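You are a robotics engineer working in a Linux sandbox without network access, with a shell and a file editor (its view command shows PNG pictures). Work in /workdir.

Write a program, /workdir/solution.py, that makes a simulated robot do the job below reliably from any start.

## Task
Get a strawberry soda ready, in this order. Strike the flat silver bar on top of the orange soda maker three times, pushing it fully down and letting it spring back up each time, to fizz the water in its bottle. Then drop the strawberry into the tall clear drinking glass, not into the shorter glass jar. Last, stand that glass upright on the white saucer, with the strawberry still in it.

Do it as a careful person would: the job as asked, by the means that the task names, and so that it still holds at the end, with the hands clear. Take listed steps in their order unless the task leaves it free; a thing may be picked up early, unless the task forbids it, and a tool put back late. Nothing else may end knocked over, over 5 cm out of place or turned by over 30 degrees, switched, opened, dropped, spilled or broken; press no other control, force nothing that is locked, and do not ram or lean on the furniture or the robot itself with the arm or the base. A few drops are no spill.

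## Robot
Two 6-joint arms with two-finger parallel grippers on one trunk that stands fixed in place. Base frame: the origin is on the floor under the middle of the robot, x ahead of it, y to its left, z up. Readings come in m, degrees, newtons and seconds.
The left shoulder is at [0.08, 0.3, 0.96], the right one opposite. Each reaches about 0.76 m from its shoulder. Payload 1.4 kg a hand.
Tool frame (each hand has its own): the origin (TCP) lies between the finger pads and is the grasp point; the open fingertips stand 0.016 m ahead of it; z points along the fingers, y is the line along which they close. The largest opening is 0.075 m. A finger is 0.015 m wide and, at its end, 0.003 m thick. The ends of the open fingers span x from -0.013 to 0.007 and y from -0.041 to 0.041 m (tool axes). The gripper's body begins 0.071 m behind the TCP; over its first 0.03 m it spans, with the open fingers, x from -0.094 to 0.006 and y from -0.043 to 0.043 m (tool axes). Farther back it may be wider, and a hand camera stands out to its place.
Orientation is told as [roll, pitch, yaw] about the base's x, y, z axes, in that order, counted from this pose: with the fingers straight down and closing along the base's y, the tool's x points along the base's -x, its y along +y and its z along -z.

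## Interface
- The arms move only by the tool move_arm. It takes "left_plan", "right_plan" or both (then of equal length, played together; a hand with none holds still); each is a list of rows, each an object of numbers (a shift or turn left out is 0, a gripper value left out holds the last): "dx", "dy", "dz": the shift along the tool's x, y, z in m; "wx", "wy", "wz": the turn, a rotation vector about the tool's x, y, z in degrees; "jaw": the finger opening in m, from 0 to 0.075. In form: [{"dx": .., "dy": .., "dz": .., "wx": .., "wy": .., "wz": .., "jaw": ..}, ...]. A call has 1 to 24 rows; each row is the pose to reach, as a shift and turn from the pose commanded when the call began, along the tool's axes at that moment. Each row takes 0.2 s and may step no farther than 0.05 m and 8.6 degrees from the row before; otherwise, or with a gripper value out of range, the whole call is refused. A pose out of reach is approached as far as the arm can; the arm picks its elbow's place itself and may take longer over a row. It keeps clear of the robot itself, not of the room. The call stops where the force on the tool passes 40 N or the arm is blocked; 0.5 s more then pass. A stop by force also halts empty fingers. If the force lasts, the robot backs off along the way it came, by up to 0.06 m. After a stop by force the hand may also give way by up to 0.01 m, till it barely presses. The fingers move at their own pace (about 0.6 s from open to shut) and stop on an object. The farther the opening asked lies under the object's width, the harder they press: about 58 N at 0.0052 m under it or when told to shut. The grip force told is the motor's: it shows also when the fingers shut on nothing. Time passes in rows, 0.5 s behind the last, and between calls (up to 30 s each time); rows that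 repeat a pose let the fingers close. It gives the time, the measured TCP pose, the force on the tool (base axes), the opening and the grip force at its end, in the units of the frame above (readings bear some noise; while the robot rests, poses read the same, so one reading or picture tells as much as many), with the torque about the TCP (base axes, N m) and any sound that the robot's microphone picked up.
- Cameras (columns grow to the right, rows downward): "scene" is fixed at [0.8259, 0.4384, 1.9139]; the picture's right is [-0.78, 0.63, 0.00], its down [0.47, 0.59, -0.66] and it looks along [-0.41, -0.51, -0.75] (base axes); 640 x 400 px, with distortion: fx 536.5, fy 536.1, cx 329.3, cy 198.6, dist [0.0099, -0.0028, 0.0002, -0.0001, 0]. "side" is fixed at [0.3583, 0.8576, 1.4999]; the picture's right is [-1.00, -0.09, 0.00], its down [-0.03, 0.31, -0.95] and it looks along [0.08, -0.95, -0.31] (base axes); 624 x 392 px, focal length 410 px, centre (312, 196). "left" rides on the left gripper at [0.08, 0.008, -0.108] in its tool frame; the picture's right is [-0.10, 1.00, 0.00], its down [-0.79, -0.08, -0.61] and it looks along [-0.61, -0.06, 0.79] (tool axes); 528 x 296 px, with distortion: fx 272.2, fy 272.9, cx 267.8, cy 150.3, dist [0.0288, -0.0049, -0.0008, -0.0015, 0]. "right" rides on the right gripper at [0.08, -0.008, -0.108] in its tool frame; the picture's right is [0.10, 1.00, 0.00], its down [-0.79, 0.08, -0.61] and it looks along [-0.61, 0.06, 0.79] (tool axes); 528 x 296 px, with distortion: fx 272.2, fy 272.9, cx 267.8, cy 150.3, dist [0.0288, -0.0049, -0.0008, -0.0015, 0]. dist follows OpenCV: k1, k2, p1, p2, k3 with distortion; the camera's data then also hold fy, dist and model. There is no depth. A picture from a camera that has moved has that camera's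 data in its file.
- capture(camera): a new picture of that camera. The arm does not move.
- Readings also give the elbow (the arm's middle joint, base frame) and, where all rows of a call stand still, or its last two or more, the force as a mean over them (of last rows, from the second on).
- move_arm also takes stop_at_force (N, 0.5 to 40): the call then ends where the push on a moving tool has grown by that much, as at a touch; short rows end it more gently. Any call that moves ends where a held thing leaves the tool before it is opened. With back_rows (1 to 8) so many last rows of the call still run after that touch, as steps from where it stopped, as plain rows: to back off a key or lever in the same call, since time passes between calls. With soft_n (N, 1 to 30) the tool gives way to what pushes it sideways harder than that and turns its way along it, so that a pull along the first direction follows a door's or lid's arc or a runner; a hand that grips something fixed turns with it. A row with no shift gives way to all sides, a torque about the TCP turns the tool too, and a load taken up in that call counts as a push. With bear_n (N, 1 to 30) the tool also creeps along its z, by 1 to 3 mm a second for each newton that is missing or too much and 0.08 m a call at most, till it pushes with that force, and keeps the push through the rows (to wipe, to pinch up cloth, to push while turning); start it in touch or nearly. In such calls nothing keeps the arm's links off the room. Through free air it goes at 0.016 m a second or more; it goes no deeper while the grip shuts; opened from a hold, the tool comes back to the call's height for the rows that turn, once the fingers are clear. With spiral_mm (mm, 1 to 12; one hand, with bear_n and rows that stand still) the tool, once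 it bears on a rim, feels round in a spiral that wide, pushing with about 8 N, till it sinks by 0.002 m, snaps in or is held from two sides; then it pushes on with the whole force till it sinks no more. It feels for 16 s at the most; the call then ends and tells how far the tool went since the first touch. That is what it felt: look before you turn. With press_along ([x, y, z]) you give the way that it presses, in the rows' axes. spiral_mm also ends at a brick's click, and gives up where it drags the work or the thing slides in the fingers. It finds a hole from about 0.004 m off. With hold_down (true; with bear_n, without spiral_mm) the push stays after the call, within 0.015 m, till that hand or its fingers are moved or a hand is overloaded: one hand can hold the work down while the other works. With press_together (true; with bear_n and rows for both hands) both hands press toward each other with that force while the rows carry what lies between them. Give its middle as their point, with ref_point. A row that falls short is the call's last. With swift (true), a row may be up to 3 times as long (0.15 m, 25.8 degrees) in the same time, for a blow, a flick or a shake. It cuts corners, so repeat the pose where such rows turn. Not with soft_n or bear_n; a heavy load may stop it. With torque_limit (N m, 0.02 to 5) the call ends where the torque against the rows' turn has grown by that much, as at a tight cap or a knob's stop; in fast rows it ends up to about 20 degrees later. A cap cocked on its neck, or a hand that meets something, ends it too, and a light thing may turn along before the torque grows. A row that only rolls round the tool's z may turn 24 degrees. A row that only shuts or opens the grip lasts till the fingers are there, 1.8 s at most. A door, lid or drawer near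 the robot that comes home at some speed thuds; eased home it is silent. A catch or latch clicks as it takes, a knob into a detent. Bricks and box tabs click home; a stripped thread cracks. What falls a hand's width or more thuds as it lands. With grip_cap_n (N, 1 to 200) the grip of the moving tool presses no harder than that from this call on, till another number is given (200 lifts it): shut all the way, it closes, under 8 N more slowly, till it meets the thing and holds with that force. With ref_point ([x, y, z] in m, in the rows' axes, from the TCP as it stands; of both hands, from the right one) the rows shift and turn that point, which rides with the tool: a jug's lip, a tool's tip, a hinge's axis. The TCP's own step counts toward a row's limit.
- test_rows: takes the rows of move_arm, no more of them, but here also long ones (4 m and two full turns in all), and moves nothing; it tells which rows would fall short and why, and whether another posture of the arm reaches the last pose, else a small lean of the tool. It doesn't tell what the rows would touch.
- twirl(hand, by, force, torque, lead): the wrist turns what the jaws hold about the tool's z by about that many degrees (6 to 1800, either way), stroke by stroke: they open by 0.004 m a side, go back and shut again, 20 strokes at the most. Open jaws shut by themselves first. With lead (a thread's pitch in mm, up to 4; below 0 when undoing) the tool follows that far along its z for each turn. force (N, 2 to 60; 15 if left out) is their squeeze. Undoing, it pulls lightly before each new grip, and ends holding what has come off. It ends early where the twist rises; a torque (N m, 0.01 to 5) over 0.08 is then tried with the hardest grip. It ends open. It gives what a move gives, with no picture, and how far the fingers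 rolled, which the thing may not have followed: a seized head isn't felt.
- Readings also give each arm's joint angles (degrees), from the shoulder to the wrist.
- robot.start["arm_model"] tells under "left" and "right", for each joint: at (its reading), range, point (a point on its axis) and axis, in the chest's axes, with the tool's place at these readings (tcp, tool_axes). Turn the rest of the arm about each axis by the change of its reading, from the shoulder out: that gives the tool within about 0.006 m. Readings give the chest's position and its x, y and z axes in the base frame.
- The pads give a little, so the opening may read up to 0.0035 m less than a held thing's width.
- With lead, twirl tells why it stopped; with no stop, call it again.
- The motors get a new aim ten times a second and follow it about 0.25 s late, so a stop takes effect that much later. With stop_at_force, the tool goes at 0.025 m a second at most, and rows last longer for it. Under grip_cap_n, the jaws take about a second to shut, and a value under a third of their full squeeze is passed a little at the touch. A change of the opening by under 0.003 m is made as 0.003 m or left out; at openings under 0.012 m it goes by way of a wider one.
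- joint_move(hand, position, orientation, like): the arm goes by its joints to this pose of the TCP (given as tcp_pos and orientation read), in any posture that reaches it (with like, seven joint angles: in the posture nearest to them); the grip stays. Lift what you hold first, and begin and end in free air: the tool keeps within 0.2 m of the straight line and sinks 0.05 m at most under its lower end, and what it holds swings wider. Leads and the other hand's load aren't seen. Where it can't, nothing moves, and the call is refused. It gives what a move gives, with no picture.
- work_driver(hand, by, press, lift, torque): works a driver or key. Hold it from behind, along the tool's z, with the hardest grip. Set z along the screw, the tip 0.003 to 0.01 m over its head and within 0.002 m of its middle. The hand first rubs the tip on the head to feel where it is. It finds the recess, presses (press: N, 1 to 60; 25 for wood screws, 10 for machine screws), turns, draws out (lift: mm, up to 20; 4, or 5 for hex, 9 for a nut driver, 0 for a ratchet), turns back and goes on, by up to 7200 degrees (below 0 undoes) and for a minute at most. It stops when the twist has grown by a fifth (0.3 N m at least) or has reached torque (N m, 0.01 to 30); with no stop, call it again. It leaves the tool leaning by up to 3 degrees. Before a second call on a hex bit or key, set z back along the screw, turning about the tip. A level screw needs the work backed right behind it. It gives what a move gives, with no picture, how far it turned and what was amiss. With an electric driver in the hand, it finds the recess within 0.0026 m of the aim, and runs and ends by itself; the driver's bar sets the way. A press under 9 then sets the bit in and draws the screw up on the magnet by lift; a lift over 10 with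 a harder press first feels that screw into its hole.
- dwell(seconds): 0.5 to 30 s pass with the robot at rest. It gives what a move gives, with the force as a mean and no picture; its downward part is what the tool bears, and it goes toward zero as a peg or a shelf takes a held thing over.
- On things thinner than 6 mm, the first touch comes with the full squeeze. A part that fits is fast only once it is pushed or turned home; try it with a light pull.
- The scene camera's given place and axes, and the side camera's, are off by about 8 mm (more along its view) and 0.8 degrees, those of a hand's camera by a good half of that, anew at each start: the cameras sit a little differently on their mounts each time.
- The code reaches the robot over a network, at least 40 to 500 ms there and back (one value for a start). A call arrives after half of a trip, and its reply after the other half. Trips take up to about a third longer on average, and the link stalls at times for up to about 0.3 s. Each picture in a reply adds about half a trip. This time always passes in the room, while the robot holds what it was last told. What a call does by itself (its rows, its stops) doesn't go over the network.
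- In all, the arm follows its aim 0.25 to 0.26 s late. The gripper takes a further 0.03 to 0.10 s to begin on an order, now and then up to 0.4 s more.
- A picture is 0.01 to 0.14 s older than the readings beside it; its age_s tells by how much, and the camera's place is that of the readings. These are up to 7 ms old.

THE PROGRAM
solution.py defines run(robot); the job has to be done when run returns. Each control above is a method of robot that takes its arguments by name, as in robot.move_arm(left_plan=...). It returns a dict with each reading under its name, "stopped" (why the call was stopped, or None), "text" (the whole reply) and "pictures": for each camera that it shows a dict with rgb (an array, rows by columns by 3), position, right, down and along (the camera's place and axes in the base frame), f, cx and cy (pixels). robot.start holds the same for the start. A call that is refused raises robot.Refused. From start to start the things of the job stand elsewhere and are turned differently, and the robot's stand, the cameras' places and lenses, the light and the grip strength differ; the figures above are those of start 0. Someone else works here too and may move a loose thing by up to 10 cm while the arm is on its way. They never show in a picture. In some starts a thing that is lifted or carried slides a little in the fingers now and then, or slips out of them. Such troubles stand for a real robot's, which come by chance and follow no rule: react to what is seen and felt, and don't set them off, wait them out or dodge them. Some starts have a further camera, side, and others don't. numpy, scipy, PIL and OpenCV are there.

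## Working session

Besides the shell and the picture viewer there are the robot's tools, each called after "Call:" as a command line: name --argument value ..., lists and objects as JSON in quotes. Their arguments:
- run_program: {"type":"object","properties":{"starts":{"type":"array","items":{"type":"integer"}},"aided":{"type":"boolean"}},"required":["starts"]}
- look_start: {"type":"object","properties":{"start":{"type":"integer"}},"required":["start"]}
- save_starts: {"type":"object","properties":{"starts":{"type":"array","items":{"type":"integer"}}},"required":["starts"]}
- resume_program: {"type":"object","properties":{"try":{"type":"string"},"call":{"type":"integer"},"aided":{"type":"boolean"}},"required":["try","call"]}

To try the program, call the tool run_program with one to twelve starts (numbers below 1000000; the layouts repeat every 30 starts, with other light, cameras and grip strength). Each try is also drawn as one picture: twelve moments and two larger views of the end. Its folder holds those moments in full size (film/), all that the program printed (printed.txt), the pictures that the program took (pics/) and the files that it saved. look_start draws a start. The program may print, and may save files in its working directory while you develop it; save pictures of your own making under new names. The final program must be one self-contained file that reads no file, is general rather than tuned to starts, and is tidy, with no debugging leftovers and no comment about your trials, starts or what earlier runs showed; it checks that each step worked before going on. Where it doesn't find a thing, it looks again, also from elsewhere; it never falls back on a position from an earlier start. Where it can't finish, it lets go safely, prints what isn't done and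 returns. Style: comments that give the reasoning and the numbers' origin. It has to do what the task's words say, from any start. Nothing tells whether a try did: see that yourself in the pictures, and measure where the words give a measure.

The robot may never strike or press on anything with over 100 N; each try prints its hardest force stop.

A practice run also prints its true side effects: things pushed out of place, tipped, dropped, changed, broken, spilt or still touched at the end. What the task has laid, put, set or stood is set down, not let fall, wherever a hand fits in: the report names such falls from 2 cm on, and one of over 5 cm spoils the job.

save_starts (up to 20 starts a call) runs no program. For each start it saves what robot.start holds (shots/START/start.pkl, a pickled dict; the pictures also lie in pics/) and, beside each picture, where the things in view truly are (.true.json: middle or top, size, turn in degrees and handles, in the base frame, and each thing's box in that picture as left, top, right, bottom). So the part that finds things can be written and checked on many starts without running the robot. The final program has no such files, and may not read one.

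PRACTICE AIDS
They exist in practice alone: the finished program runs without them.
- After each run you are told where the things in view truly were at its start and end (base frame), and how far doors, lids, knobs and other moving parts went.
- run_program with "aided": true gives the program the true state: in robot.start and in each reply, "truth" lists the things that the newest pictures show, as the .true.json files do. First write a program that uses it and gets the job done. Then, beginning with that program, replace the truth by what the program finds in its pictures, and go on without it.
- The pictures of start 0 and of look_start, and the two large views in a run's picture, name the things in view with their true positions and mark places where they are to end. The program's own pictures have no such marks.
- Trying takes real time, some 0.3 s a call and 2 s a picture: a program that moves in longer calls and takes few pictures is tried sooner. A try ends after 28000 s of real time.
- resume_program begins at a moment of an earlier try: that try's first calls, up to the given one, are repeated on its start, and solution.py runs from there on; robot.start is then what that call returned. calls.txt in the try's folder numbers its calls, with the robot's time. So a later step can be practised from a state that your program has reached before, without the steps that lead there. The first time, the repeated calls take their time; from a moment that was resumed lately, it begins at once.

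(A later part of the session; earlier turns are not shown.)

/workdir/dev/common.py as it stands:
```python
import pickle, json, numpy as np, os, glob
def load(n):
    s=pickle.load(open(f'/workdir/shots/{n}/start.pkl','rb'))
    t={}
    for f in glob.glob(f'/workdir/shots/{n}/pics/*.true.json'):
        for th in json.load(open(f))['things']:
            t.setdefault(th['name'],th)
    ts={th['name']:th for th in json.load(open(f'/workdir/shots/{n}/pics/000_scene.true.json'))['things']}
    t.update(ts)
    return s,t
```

View /workdir/dev/m0.png

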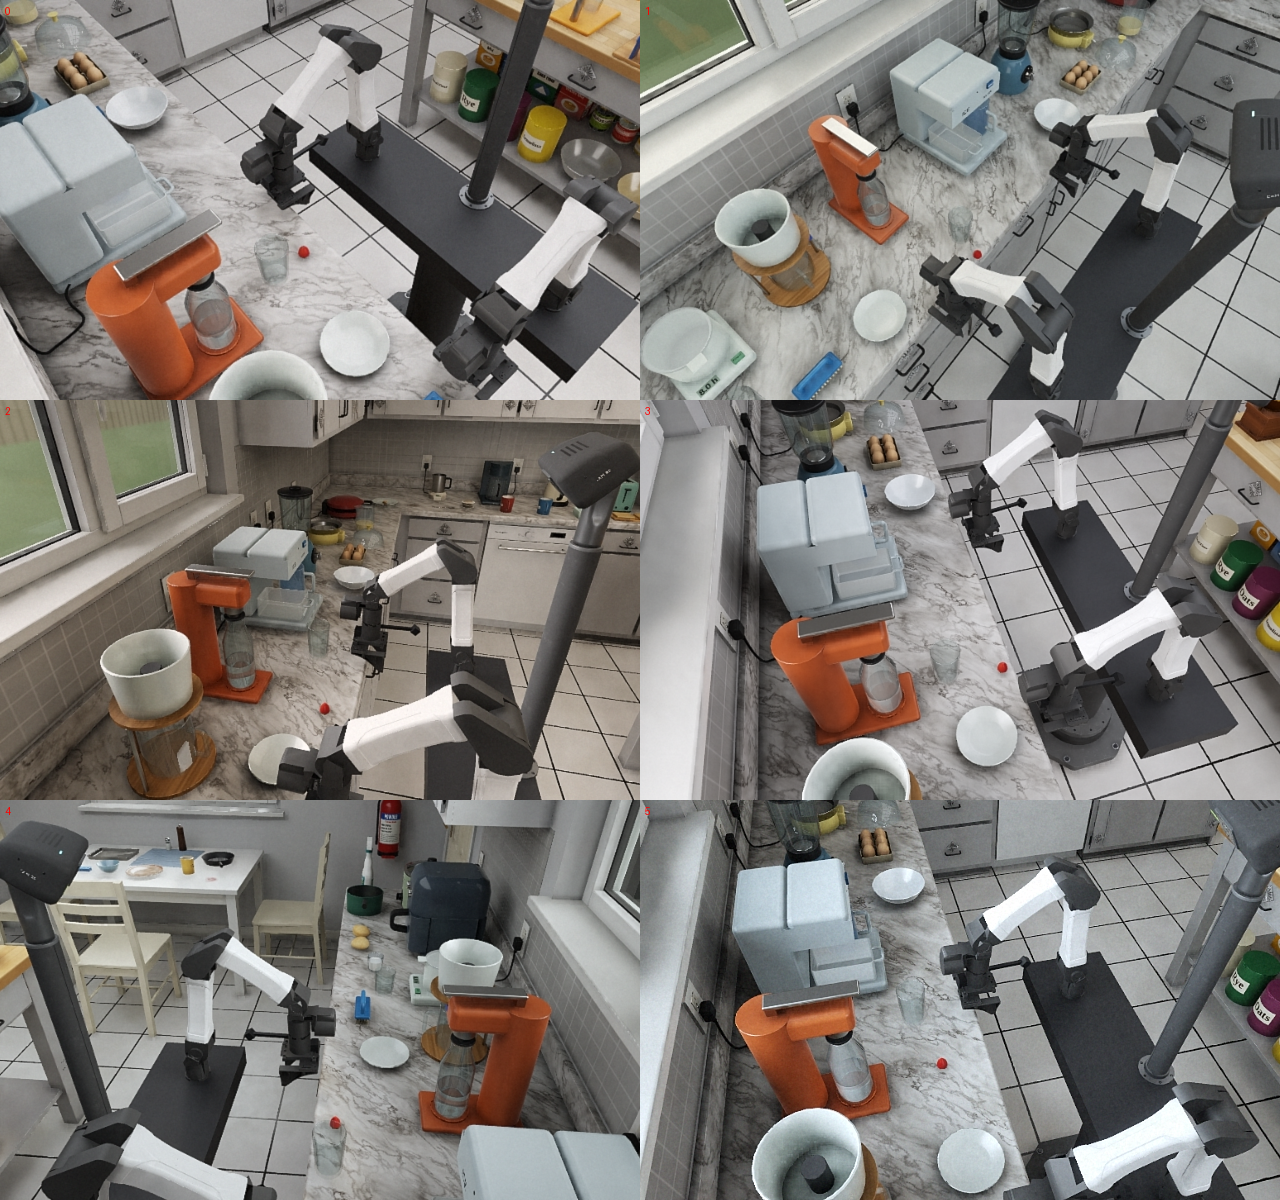

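View /workdir/dev/m1.png

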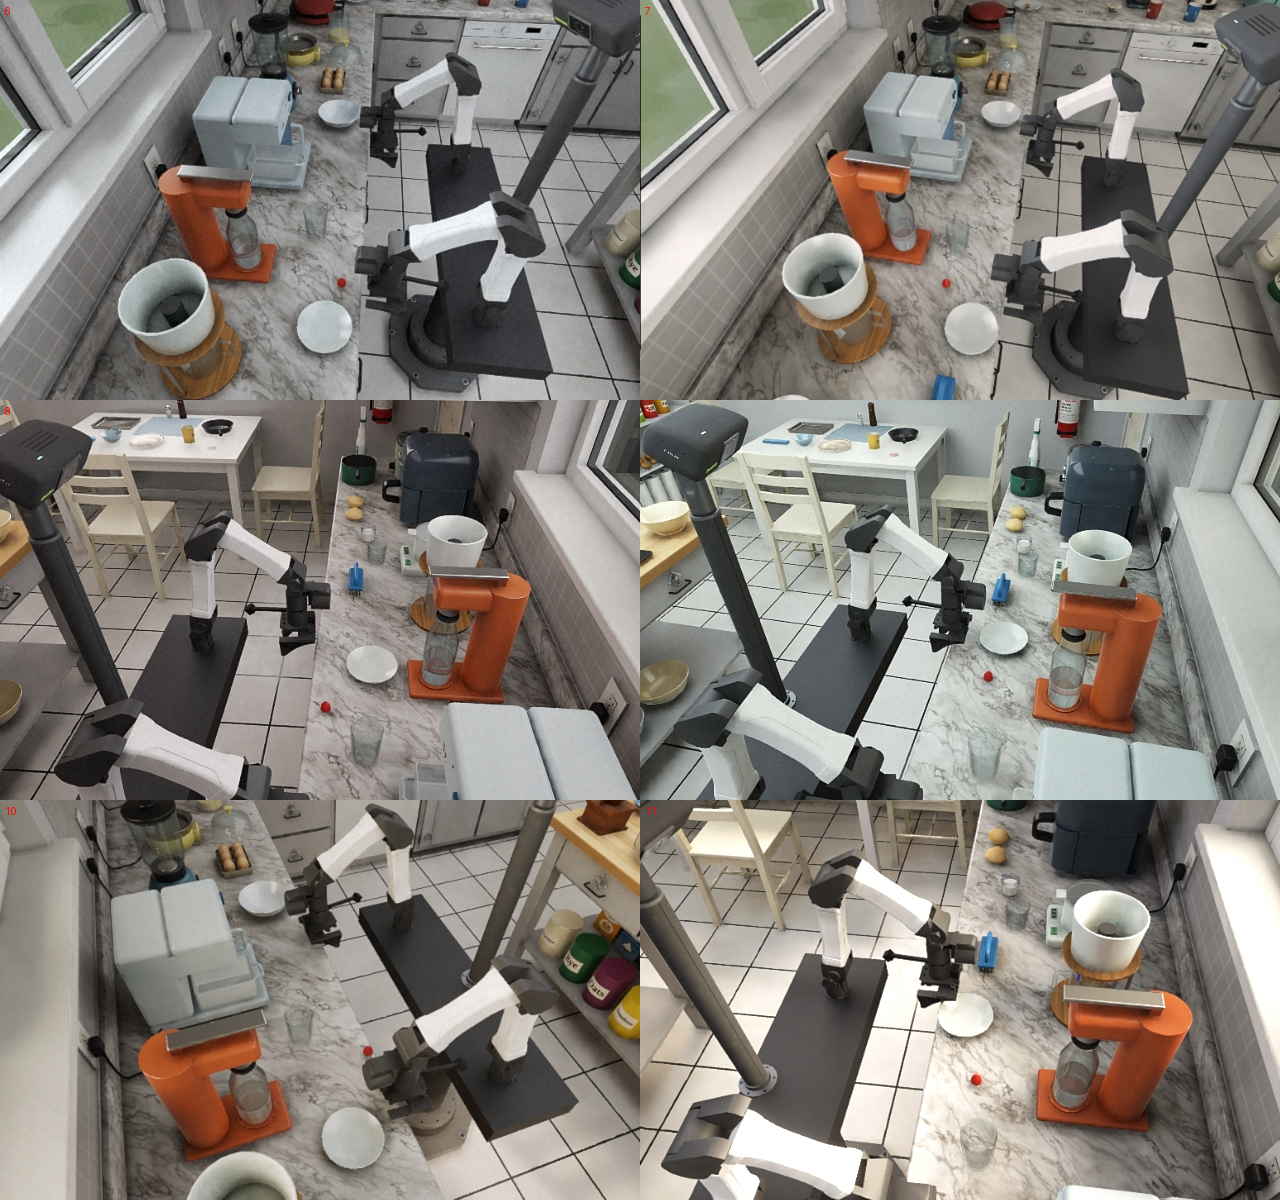

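View /workdir/dev/m2.png

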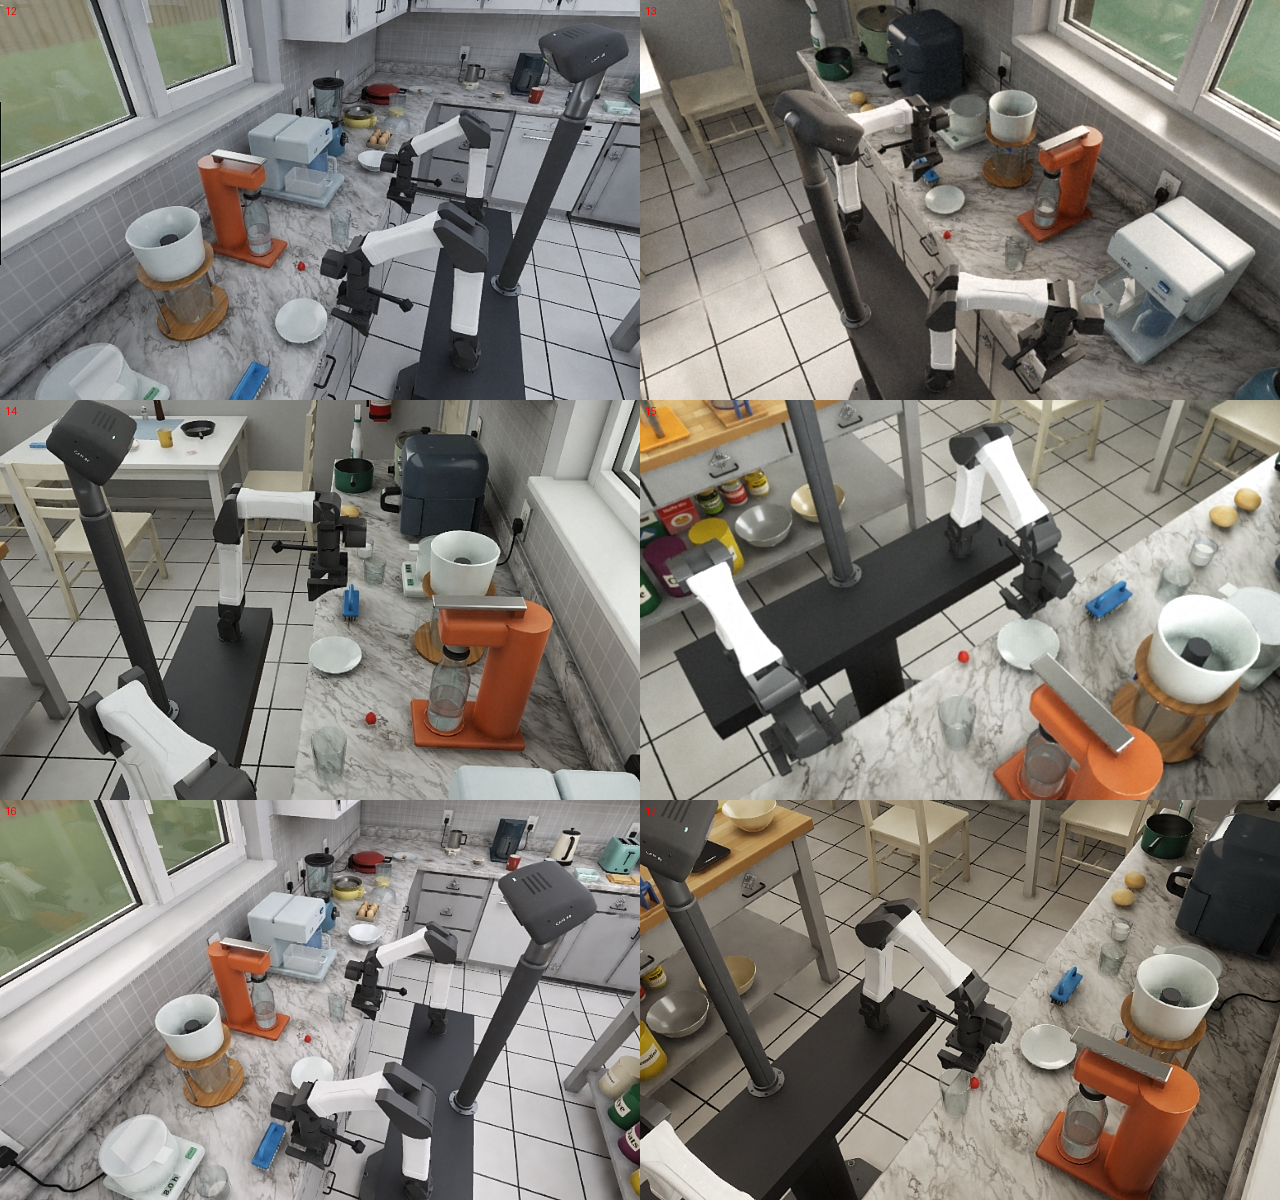

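View /workdir/dev/m3.png

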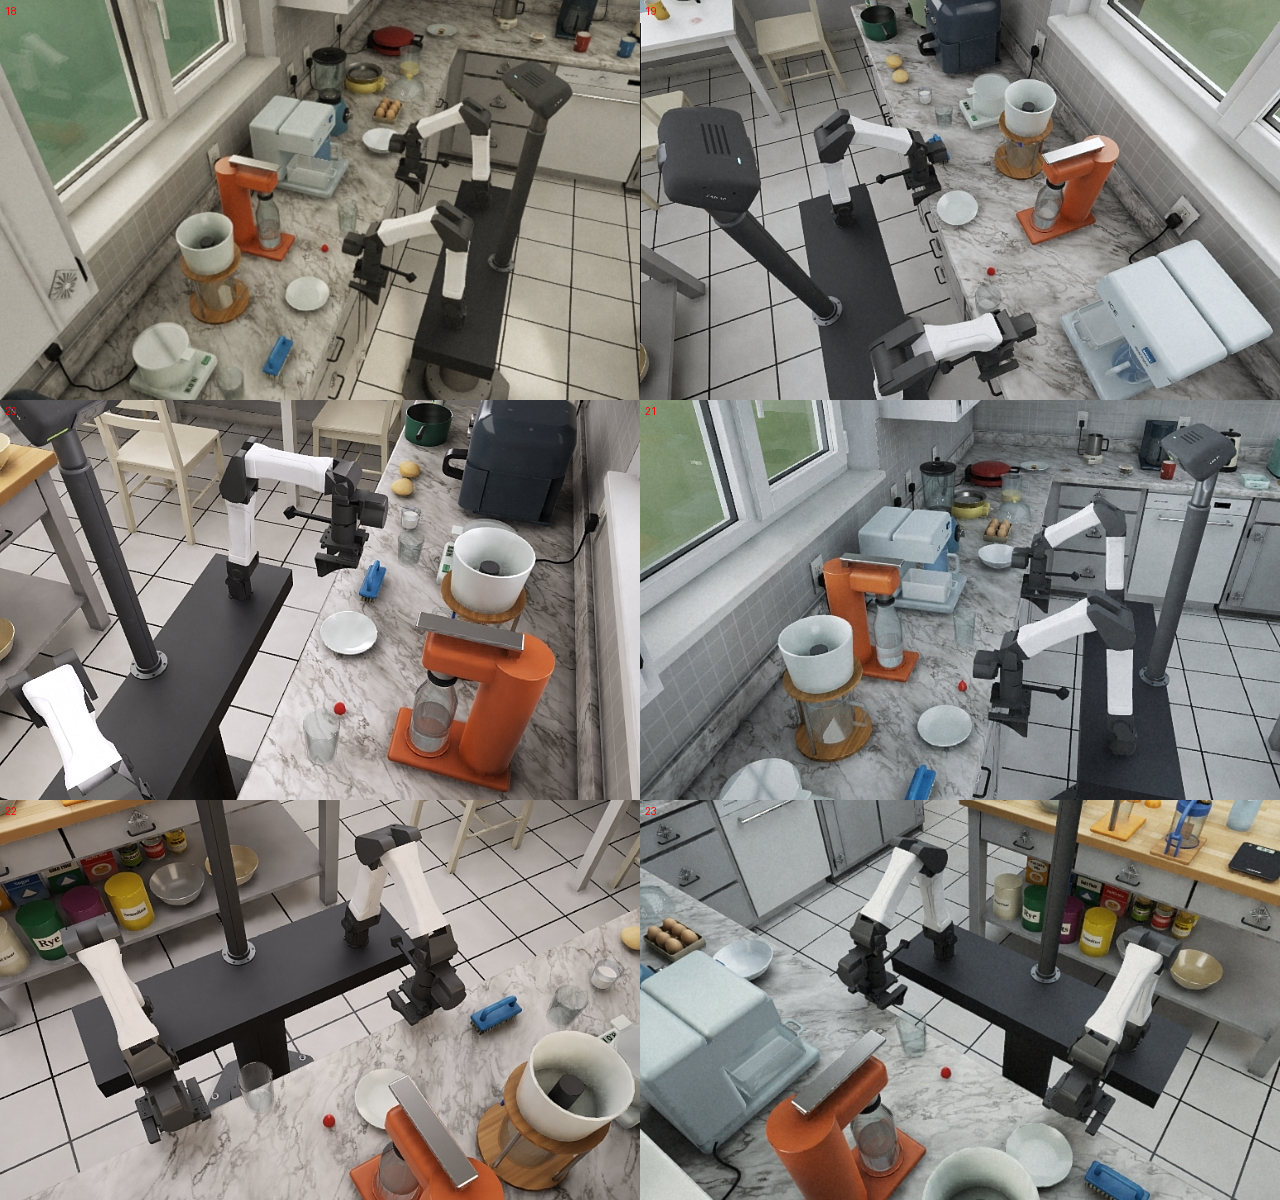

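View /workdir/dev/m4.png

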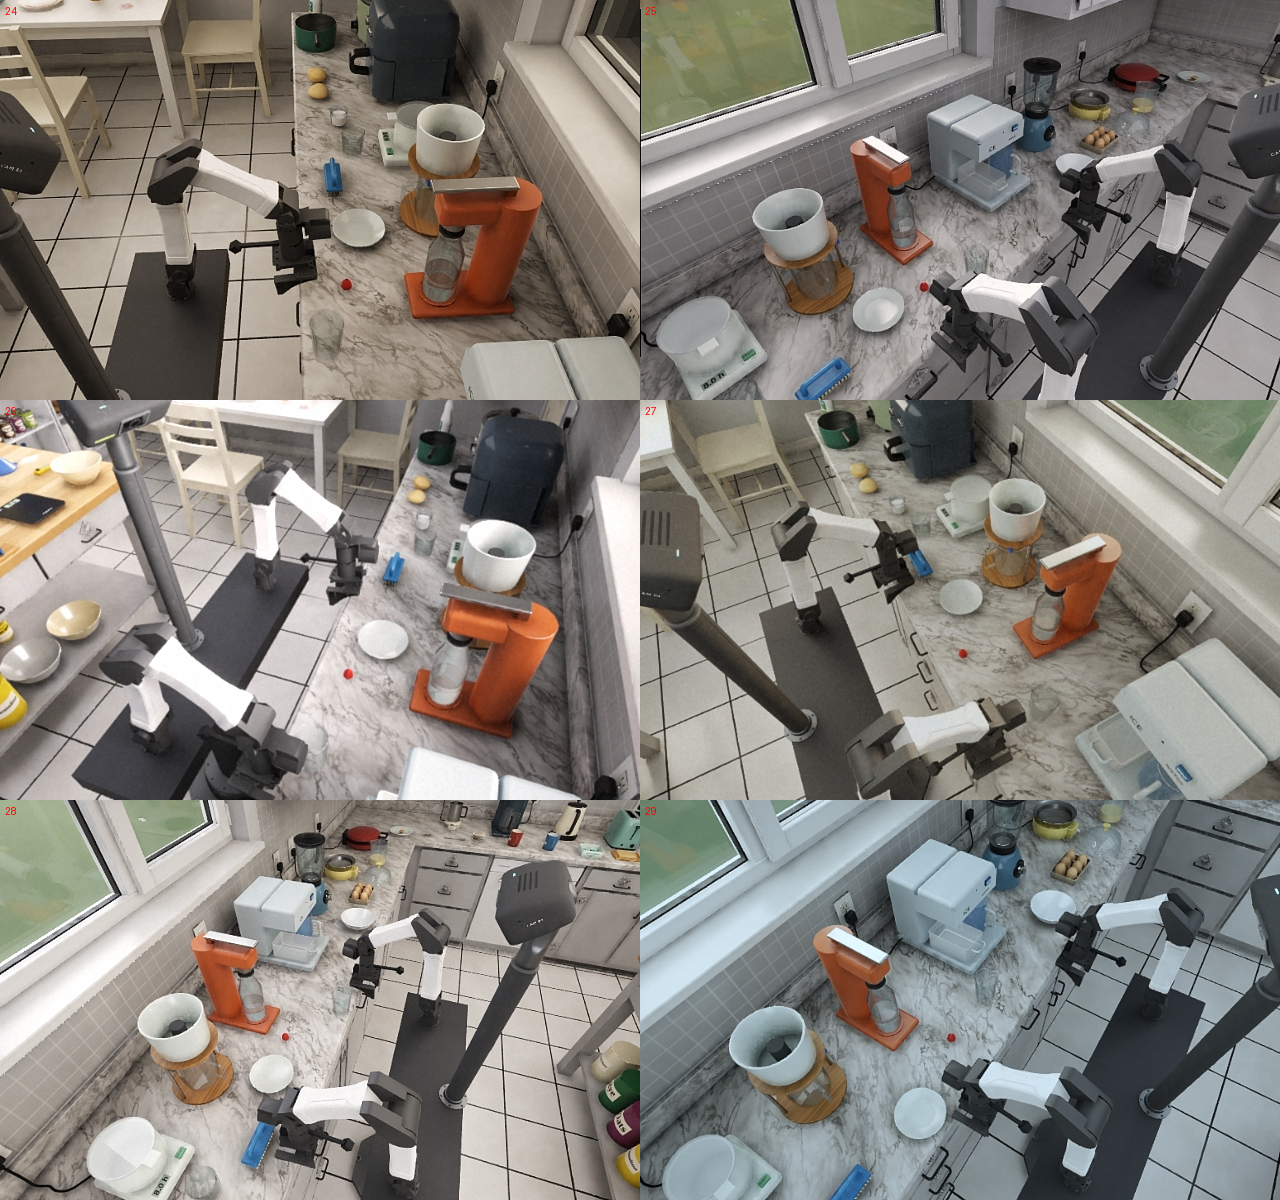

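```bash
cd /workdir/dev && cat >> common.py <<'EOF'
import cv2
def proj(p, P):
    P=np.atleast_2d(np.asarray(P,float))-p['position']
    x=P@p['right']; y=P@p['down']; z=P@p['along']
    x=x/z;y=y/z
    d=p.get('dist'); 
    if d is not None:
        r2=x*x+y*y; k=1+d[0]*r2+d[1]*r2*r2+d[4]*r2**3
        x,y=x*k+2*d[2]*x*y+d[3]*(r2+2*x*x), y*k+d[2]*(r2+2*y*y)+2*d[3]*x*y
    return np.stack([p['cx']+p['f']*x,p['cy']+p.get('fy',p['f'])*y],-1)
def crop(img,c,h,s):
    M=np.array([[s,0,(h-c[0])*s],[0,s,(h-c[1])*s]],float)
    return cv2.warpAffine(img,M,(int(2*h*s),int(2*h*s)),flags=cv2.INTER_CUBIC)
def save(fn,img): cv2.imwrite(fn,np.ascontiguousarray(img[...,::-1]) if img.ndim==3 else img)
def grid(ims,n):
    h=max(i.shape[0] for i in ims); w=max(i.shape[1] for i in ims)
    o=np.zeros((h*((len(ims)+n-1)//n),w*n,3),np.uint8)
    for k,i in enumerate(ims):
        if i.ndim==2: i=np.dstack([i]*3)
        o[k//n*h:k//n*h+i.shape[0],k%n*w:k%n*w+i.shape[1]]=i
    return o
EOF
python3 -c "
from common import *
ims=[]
for n,c in [(9,'scene'),(20,'scene'),(14,'scene'),(0,'side')]:
    s,t=load(n); p=s['pictures'][c]
    ims.append(crop(p['rgb'],proj(p,np.array(s['left_tcp_pos'])+[0,0,0.1])[0],65,3))
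    ims.append(crop(p['rgb'],proj(p,t['water glass']['centre'])[0],39,5))
    ims.append(crop(p['rgb'],proj(p,t['soda maker lever']['centre'])[0],65,3))
save('z.png',grid(ims,3))
"; python3 -c "import torch" ; python3 -c "import sklearn"; python3 -c "import matplotlib"; python3 -c "import mujoco"; which gcc g++
```

```text
Traceback (most recent call last):
  File "<string>", line 1, in <module>
    import torch
ModuleNotFoundError: No module named 'torch'
Traceback (most recent call last):
  File "<string>", line 1, in <module>
    import sklearn
ModuleNotFoundError: No module named 'sklearn'
Traceback (most recent call last):
  File "<string>", line 1, in <module>
    import matplotlib
ModuleNotFoundError: No module named 'matplotlib'
which: no gcc in (/usr/local/sbin:/usr/local/bin:/usr/sbin:/usr/bin:/sbin:/bin)
which: no g++ in (/usr/local/sbin:/usr/local/bin:/usr/sbin:/usr/bin:/sbin:/bin)
```

View /workdir/dev/z.png

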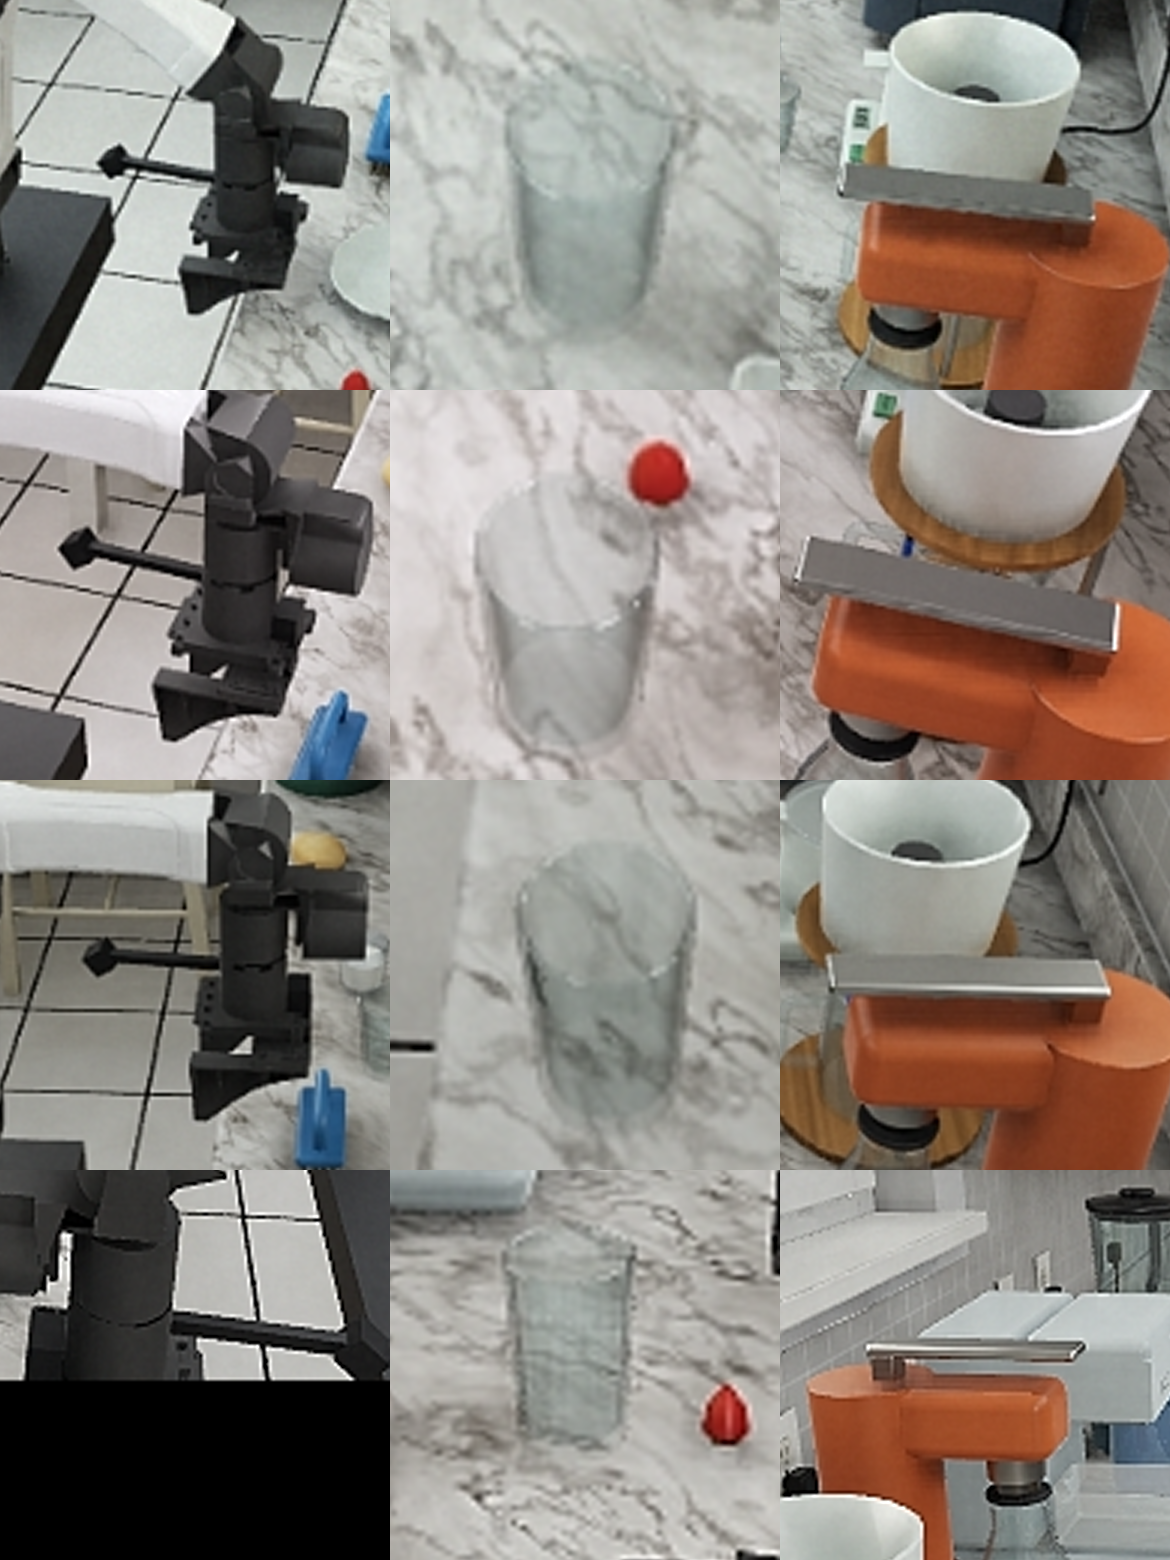

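```bash
cd /workdir/dev && cat > explib.py <<'EOF'
import numpy as np, pickle, time
from scipy.spatial.transform import Rotation as Rot
DOWN=np.diag([-1.,1.,-1.])
def rpy(o): return Rot.from_euler('xyz',o,degrees=True).as_matrix()@DOWN
def torpy(R): return Rot.from_matrix(R@DOWN).as_euler('xyz',degrees=True)
def att(head,tilt,roll=0): return Rot.from_euler('ZY',[head,-tilt],degrees=True).as_matrix()@DOWN@Rot.from_euler('z',roll,degrees=True).as_matrix()
LOG=[]
class Arm:
    def __init__(s,robot,side):
        s.robot=robot; s.side=side; s.read(robot.start); s.cp=s.p.copy(); s.cR=s.R.copy(); s.base=np.array([0.06,0.3 if side=='left' else -0.3])
    def read(s,r):
        s.r=r; s.p=np.array(r[s.side+'_tcp_pos']); s.R=rpy(r[s.side+'_orientation']); s.f=np.array(r[s.side+'_force']); s.gap=r[s.side+'_finger_gap']
    def head(s,p): d=np.array(p[:2])-s.base; return np.degrees(np.arctan2(d[1],d[0]))
    def rows(s,poses,jaw=None,tag='',**kw):
        rows=[]
        for p,R in poses:
            d=s.cR.T@(p-s.cp); w=Rot.from_matrix(s.cR.T@R).as_rotvec(degrees=True)
            r=dict(zip(('dx','dy','dz','wx','wy','wz'),map(float,[*d,*w])))
            if jaw is not None: r['jaw']=jaw
            rows.append(r)
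        r=s.robot.move_arm(**{s.side+'_plan':rows},**kw); s.read(r)
        s.cp,s.cR=np.array(poses[-1][0]),poses[-1][1]
        e=Rot.from_matrix(s.R@s.cR.T).as_rotvec(degrees=True)
        print(tag,s.side,'t',r['time_s'],'cmd',s.cp.round(4),'err mm',((s.p-s.cp)*1000).round(1),'deg',e.round(1),'F',s.f,'gap',s.gap,r[s.side+'_grasp_force'],'q',r[s.side+'_joint angles'],'stop',r['stopped'],list(r['pictures']))
        LOG.append((tag,s.side,r))
        return r
    def go(s,p,R=None,jaw=None,step=0.04,hold=0,tag='',**kw):
        p=np.array(p,float); R=s.cR if R is None else R
        w=Rot.from_matrix(s.cR.T@R).as_rotvec()
        n=int(max(1,np.ceil(np.linalg.norm(p-s.cp)/step),np.ceil(np.degrees(np.linalg.norm(w))/7.5)))
        poses=[(s.cp+(p-s.cp)*k/n,s.cR@Rot.from_rotvec(w*k/n).as_matrix()) for k in range(1,n+1)]+[(p,R)]*hold
        for i in range(0,len(poses),24): r=s.rows(poses[i:i+24],jaw,tag,**kw)
        return r
    def look(s,tag='',cam=None):
        r=s.robot.capture(camera=cam or s.side); LOG.append((tag,s.side,r)); return r
def truth(r): return {t['name']:t for t in r['truth']} if not isinstance(r['truth'],dict) else {t['name']:t for t in r['truth']['things']}
def dump(): pickle.dump(LOG,open('log.pkl','wb'))
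EOF
cat > e1.py <<'EOF'
def run(robot):
    T=truth(robot.start); print(list(T))
    g=np.array(T['water glass']['centre']); b=np.array(T['strawberry']['centre']); sc=np.array(T['saucer']['centre']); h=np.array(T['soda maker lever']['handles'][0])
    try:
        A=Arm(robot,'right')
        r=A.go(A.cp+[0,0,0.2],tag='up'); print(r['text'])
        r=A.go([0.33,-0.22,1.12],att(25,10),tag='survey')
        r=A.look('cap'); print(r['text'], list(r))
        hd=A.head(g); u=np.array([np.cos(np.radians(hd)),np.sin(np.radians(hd)),0])
        A.go(g-0.06*u+[0,0,0.12],att(hd,20),tag='glass20')
        A.go(g-0.02*u+[0,0,0.10],att(hd,30),tag='glass30')
        A.go(g-0.08*u+[0,0,0.08],att(hd,45),tag='glass45')
        A.go(g-0.08*u+[0,0,0.05],att(hd,60),tag='glass60')
        A.go(g-0.08*u+[0,0,0.15],att(hd,45),tag='up')
        hd=A.head(h); u=np.array([np.cos(np.radians(hd)),np.sin(np.radians(hd)),0])
        A.go(h-0.15*u+[0,0,0.08],att(hd,50),tag='lever far',jaw=0.075)
        A.go(h-0.08*u+[0,0,0.10],att(hd,65),tag='lever near')
        A.go(h+[0,0,0.04],att(hd,75),tag='lever over')
        A.look('scene','scene'); A.look('side','side')
        A.go(h+[0,0,0.04],att(hd,75),tag='lever over',jaw=0,hold=3)
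        print(robot.test_rows(right_plan=[{'dz':0.2}])['text'])
    finally: dump()
EOF
cat explib.py e1.py > ../solution.py
```

```text
(no output)
```

Call:
run_program --starts '[0]' --aided true

```text
start 0: the program ran to its end; ended at 15 s after 15 calls; force stops 0; side effects: none; picture: runs/003_start0/film.png
truly, at the start (base frame, m): soda maker lever middle [0.716, -0.08, 1.245], turned to -0.0 degrees (shut 0.0, open 8.0); strawberry middle [0.419, -0.131, 0.905], turned -74.0 degrees; water glass middle [0.503, -0.128, 0.945], turned 41.0 degrees; saucer middle [0.481, 0.111, 0.902], turned -14.0 degrees; scrub brush middle [0.46, 0.34, 0.925], turned 90.0 degrees; spoon drawer middle [0.551, -0.435, 0.748], slid to 0.0 (shut 0.0, open 0.359); utensil drawer middle [0.55, 0.15, 0.748], slid to 0.0 (shut 0.0, open 0.359); ice bin middle [0.66, -0.444, 0.965], turned -90.0 degrees; filtered water jug middle [0.715, 0.2, 0.964], turned -90.0 degrees; gravity water filter middle [0.73, 0.2, 0.989], turned -90.0 degrees; soda maker bottle middle [0.68, -0.08, 1.012], turned -90.0 degrees
truly, at the end (base frame, m): soda maker lever middle [0.716, -0.08, 1.245], turned to -0.0 degrees (shut 0.0, open 8.0); strawberry middle [0.419, -0.131, 0.905], turned -74.0 degrees; water glass middle [0.445, -0.194, 0.945], turned 23.0 degrees; saucer middle [0.481, 0.111, 0.902], turned -14.0 degrees; soda maker seal middle [0.68, -0.08, 1.138], slid to -0.0 (shut 0.0, open 0.008); scrub brush middle [0.46, 0.34, 0.925], turned 90.0 degrees; soda maker bottle middle [0.68, -0.08, 1.012], turned -90.0 degrees; soda maker middle [0.73, -0.08, 1.055], turned -90.0 degrees; water filter tap middle [0.68, 0.167, 1.068], turned to -0.0 degrees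 (shut 0.0, open 90.0); water filter crock middle [0.73, 0.2, 1.143], turned -90.0 degrees; utensil drawer middle [0.55, 0.15, 0.748], slid to 0.0 (shut 0.0, open 0.359); gravity water filter middle [0.73, 0.2, 0.989], turned -90.0 degrees; filtered water jug middle [0.715, 0.2, 0.964], turned -90.0 degrees; ice bin middle [0.66, -0.444, 0.965], turned -90.0 degrees; ice maker plug middle [0.987, -0.28, 1.04], turned -90.0 degrees
truly, parts that move: soda maker lever turns from 0 (shut) to 8 (open) degrees: -0 at the start, -0 to -0 on the way, -0 at the end; spoon drawer slides from 0 (shut) to 359 (open) mm: 0 at the start, 0 to 0 on the way, 0 at the end; utensil drawer slides from 0 (shut) to 359 (open) mm: 0 at the start, 0 to 0 on the way, 0 at the end; ice maker button slides from 0 (shut) to 4 (open) mm: -0 at the start, -0 to -0 on the way, -0 at the end; soda maker seal slides from 0 (shut) to 8 (open) mm: -0 at the start, -0 to -0 on the way, -0 at the end; water filter tap turns from 0 (shut) to 90 (open) degrees: -0 at the start, -0 to -0 on the way, -0 at the end
asp_force: 0.2
right_joint angles: [0.4, 4.3, 0.0, 88.0, 87.6, 89.4, -0.2]
right_elbow: [0.0999, -0.3, 1.223]
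right hand out of reach, approached as far as the arm can: row 5 (row 5: joint 4 at its end (1 is at the shoulder); short by 0.015 m and 0.0 degrees)
right joints allow a turn about the tool's z of: [120.0, -120.0]
chest position: [0.0, -0.0001, 0.96]
chest axes: [[1.0, 0.0, 0.0], [0.0, 1.0, 0.0], [0.0, 0.0, 1.0]]
survey right t 3.0 cmd [ 0.33 -0.22  1.12] err mm [ -1.1  -1.5 -48.8] deg [-0.2 -0.3 -0.5] F [-4.7 -1.7 -3.7] gap 0.075 0.1 q [16.8, 5.7, 0.0, 76.4, 87.7, 88.9, -7.7] stop None []
taken ['stopped', 'text', 'taken', 'truth', 'pictures']
glass20 right t 4.5 cmd [ 0.4471 -0.1497  1.065 ] err mm [ -2.8  -4.2 -48.7] deg [-0.   0.3  0. ] F [-2.7 -2.2 -0.8] gap 0.075 0.0 q [20.8, 23.5, 0.0, 67.6, 69.2, 89.8, -0.4] stop None []
glass30 right t 5.5 cmd [ 0.4844 -0.1352  1.045 ] err mm [  5.7  -2.9 -42.8] deg [-0.  -1.8 -0.1] F [8.  1.1 4.4] gap 0.075 0.0 q [20.8, 22.1, 0.0, 75.9, 50.2, 90.4, -0.6] stop None []
glass45 right t 6.6 cmd [ 0.4284 -0.157   1.025 ] err mm [  2.5  -1.7 -46.4] deg [ 0.2 -1.2 -0. ] F [5.6 1.5 3.1] gap 0.075 0.1 q [20.9, -3.0, 0.0, 117.5, 19.4, 89.9, -0.4] stop None []
glass60 right t 7.6 cmd [ 0.4284 -0.157   0.995 ] err mm [19.9  2.7 -6.2] deg [ 1.6 -8.5 -0.1] F [1.9 1.7 7.5] gap 0.0749 0.0 q [20.9, -9.4, 0.0, 137.3, -16.4, 90.4, -1.5] stop None []
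up right t 8.8 cmd [ 0.4284 -0.157   1.095 ] err mm [ -1.3   0.7 -46.2] deg [-0.3 -0.9  0.2] F [-3.3 -2.1 -2.5] gap 0.075 0.1 q [21.6, -3.9, 0.0, 102.0, 36.2, 90.6, -0.2] stop None []
lever far right t 10.3 cmd [ 0.4998 -0.1332  1.332 ] err mm [ -24.6   -7.3 -122.3] deg [-0.4  0.3  0.3] F [-2.1  0.2 -2.2] gap 0.075 0.0 q [21.1, 28.6, 0.0, 20.0, 81.8, 90.2, -0.2] stop None []
lever near right t 11.3 cmd [ 0.5652 -0.1084  1.352 ] err mm [ -24.8   -7.1 -128.3] deg [-0.8  1.7  0.2] F [6.7 3.1 7.7] gap 0.075 0.1 q [21.1, 27.1, 0.0, 32.3, 57.5, 90.1, -0.1] stop None []
lever over right t 12.5 cmd [ 0.64  -0.08   1.292] err mm [ -28.3   -7.7 -121.1] deg [-0.1  0.3  0.2] F [2.9 1.7 5.2] gap 0.075 0.0 q [21.1, 24.8, 0.0, 61.2, 19.3, 90.1, 0.0] stop None []
lever over right t 14.6 cmd [ 0.64  -0.08   1.292] err mm [ -27.6   -7.5 -126.5] deg [-0.3  0.7  0.2] F [0.5 1.2 2.1] gap 0.0 42.4 q [21.1, 25.0, 0.0, 61.7, 19.1, 90.1, 0.0] stop None []
right hand would fall short: row 1 (row 1: the arm is stretched; short by 0.125 m and 0.0 degrees; no clear posture reaches the last pose from here)
```

```bash
cd /workdir && ls runs/003_start0 runs/003_start0/pics && head -40 runs/003_start0/printed.txt | cut -c1-260 && cat runs/003_start0/calls.txt | cut -c1-200
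```

```text
runs/003_start0:
calls.txt
film
film.png
log.pkl
pics
printed.txt
solution.py

runs/003_start0/pics:
000_left.json
000_left.png
000_right.json
000_right.png
000_scene.json
000_scene.png
000_side.json
000_side.png
003_right.json
003_right.png
014_scene.json
014_scene.png
015_side.json
015_side.png
['soda maker lever', 'strawberry', 'water glass', 'saucer', 'scrub brush', 'spoon drawer', 'utensil drawer', 'ice bin', 'filtered water jug', 'gravity water filter', 'soda maker bottle']
up right t 1.6 cmd [ 0.3067 -0.2974  1.0843] err mm [ -3.2   0.6 -51.2] deg [-0.   0.1  0.1] F [-3.7 -0.3 -3.9] gap 0.075 0.2 q [0.4, 4.3, 0.0, 88.0, 87.6, 89.4, -0.2] stop None []
time_s: 1.6
left_tcp_pos: [0.3057, 0.2975, 0.8849]
left_orientation: [-0.3, -0.1, -0.6]
left_force: [0.9, -0.9, 0.3]
left_wrist_torque: [0.02, -0.03, -0.01]
left_finger_gap: 0.075
left_grasp_force: 0.0
left_joint angles: [0.4, 7.9, 0.0, 118.3, 53.7, 89.7, -0.2]
left_elbow: [0.1159, 0.3, 1.2219]
right_tcp_pos: [0.3035, -0.2968, 1.0331]
right_orientation: [0.6, -0.1, 0.6]
right_force: [-3.7, -0.3, -3.9]
right_wrist_torque: [0.0, -0.04, -0.01]
right_finger_gap: 0.075
right_grasp_force: 0.2
right_joint angles: [0.4, 4.3, 0.0, 88.0, 87.6, 89.4, -0.2]
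right_elbow: [0.0999, -0.3, 1.223]
right hand out of reach, approached as far as the arm can: row 5 (row 5: joint 4 at its end (1 is at the shoulder); short by 0.015 m and 0.0 degrees)
right joints allow a turn about the tool's z of: [120.0, -120.0]
chest position: [0.0, -0.0001, 0.96]
chest axes: [[1.0, 0.0, 0.0], [0.0, 1.0, 0.0], [0.0, 0.0, 1.0]]
survey right t 3.0 cmd [ 0.33 -0.22  1.12] err mm [ -1.1  -1.5 -48.8] deg [-0.2 -0.3 -0.5] F [-4.7 -1.7 -3.7] gap 0.075 0.1 q [16.8, 5.7, 0.0, 76.4, 87.7, 88.9, -7.7] stop None []
taken ['stopped', 'text', 'taken', 'truth', 'pictures']
glass20 right t 4.5 cmd [ 0.4471 -0.1497  1.065 ] err mm [ -2.8  -4.2 -48.7] deg [-0.   0.3  0. ] F [-2.7 -2.2 -0.8] gap 0.075 0.0 q [20.8, 23.5, 0.0, 67.6, 69.2, 89.8, -0.4] stop None []
glass30 right t 5.5 cmd [ 0.4844 -0.1352  1.045 ] err mm [  5.7  -2.9 -42.8] deg [-0.  -1.8 -0.1] F [8.  1.1 4.4] gap 0.075 0.0 q [20.8, 22.1, 0.0, 75.9, 50.2, 90.4, -0.6] stop None []
glass45 right t 6.6 cmd [ 0.4284 -0.157   1.025 ] err mm [  2.5  -1.7 -46.4] deg [ 0.2 -1.2 -0. ] F [5.6 1.5 3.1] gap 0.075 0.1 q [20.9, -3.0, 0.0, 117.5, 19.4, 89.9, -0.4] stop None []
glass60 right t 7.6 cmd [ 0.4284 -0.157   0.995 ] err mm [19.9  2.7 -6.2] deg [ 1.6 -8.5 -0.1] F [1.9 1.7 7.5] gap 0.0749 0.0 q [20.9, -9.4, 0.0, 137.3, -16.4, 90.4, -1.5] stop None []
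up right t 8.8 cmd [ 0.4284 -0.157   1.095 ] err mm [ -1.3   0.7 -46.2] deg [-0.3 -0.9  0.2] F [-3.3 -2.1 -2.5] gap 0.075 0.1 q [21.6, -3.9, 0.0, 102.0, 36.2, 90.6, -0.2] stop None []
lever far right t 10.3 cmd [ 0.4998 -0.1332  1.332 ] err mm [ -24.6   -7.3 -122.3] deg [-0.4  0.3  0.3] F [-2.1  0.2 -2.2] gap 0.075 0.0 q [21.1, 28.6, 0.0, 20.0, 81.8, 90.2, -0.2] stop None []
lever near right t 11.3 cmd [ 0.5652 -0.1084  1.352 ] err mm [ -24.8   -7.1 -128.3] deg [-0.8  1.7  0.2] F [6.7 3.1 7.7] gap 0.075 0.1 q [21.1, 27.1, 0.0, 32.3, 57.5, 90.1, -0.1] stop None []
lever over right t 12.5 cmd [ 0.64  -0.08   1.292] err mm [ -28.3   -7.7 -121.1] deg [-0.1  0.3  0.2] F [2.9 1.7 5.2] gap 0.075 0.0 q [21.1, 24.8, 0.0, 61.2, 19.3, 90.1, 0.0] stop None []
lever over right t 14.6 cmd [ 0.64  -0.08   1.292] err mm [ -27.6   -7.5 -126.5] deg [-0.3  0.7  0.2] F [0.5 1.2 2.1] gap 0.0 42.4 q [21.1, 25.0, 0.0, 61.7, 19.1, 90.1, 0.0] stop None []
right hand would fall short: row 1 (row 1: the arm is stretched; short by 0.125 m and 0.0 degrees; no clear posture reaches the last pose from here)
1 1.6 s move_arm
2 3.0 s move_arm
3 3.0 s capture
4 4.5 s move_arm
5 5.5 s move_arm
6 6.6 s move_arm
7 7.6 s move_arm
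8 8.8 s move_arm
9 10.3 s move_arm
10 11.3 s move_arm
11 12.5 s move_arm
12 12.6 s capture
13 12.7 s capture
14 14.6 s move_arm
15 14.6 s test_rows
```

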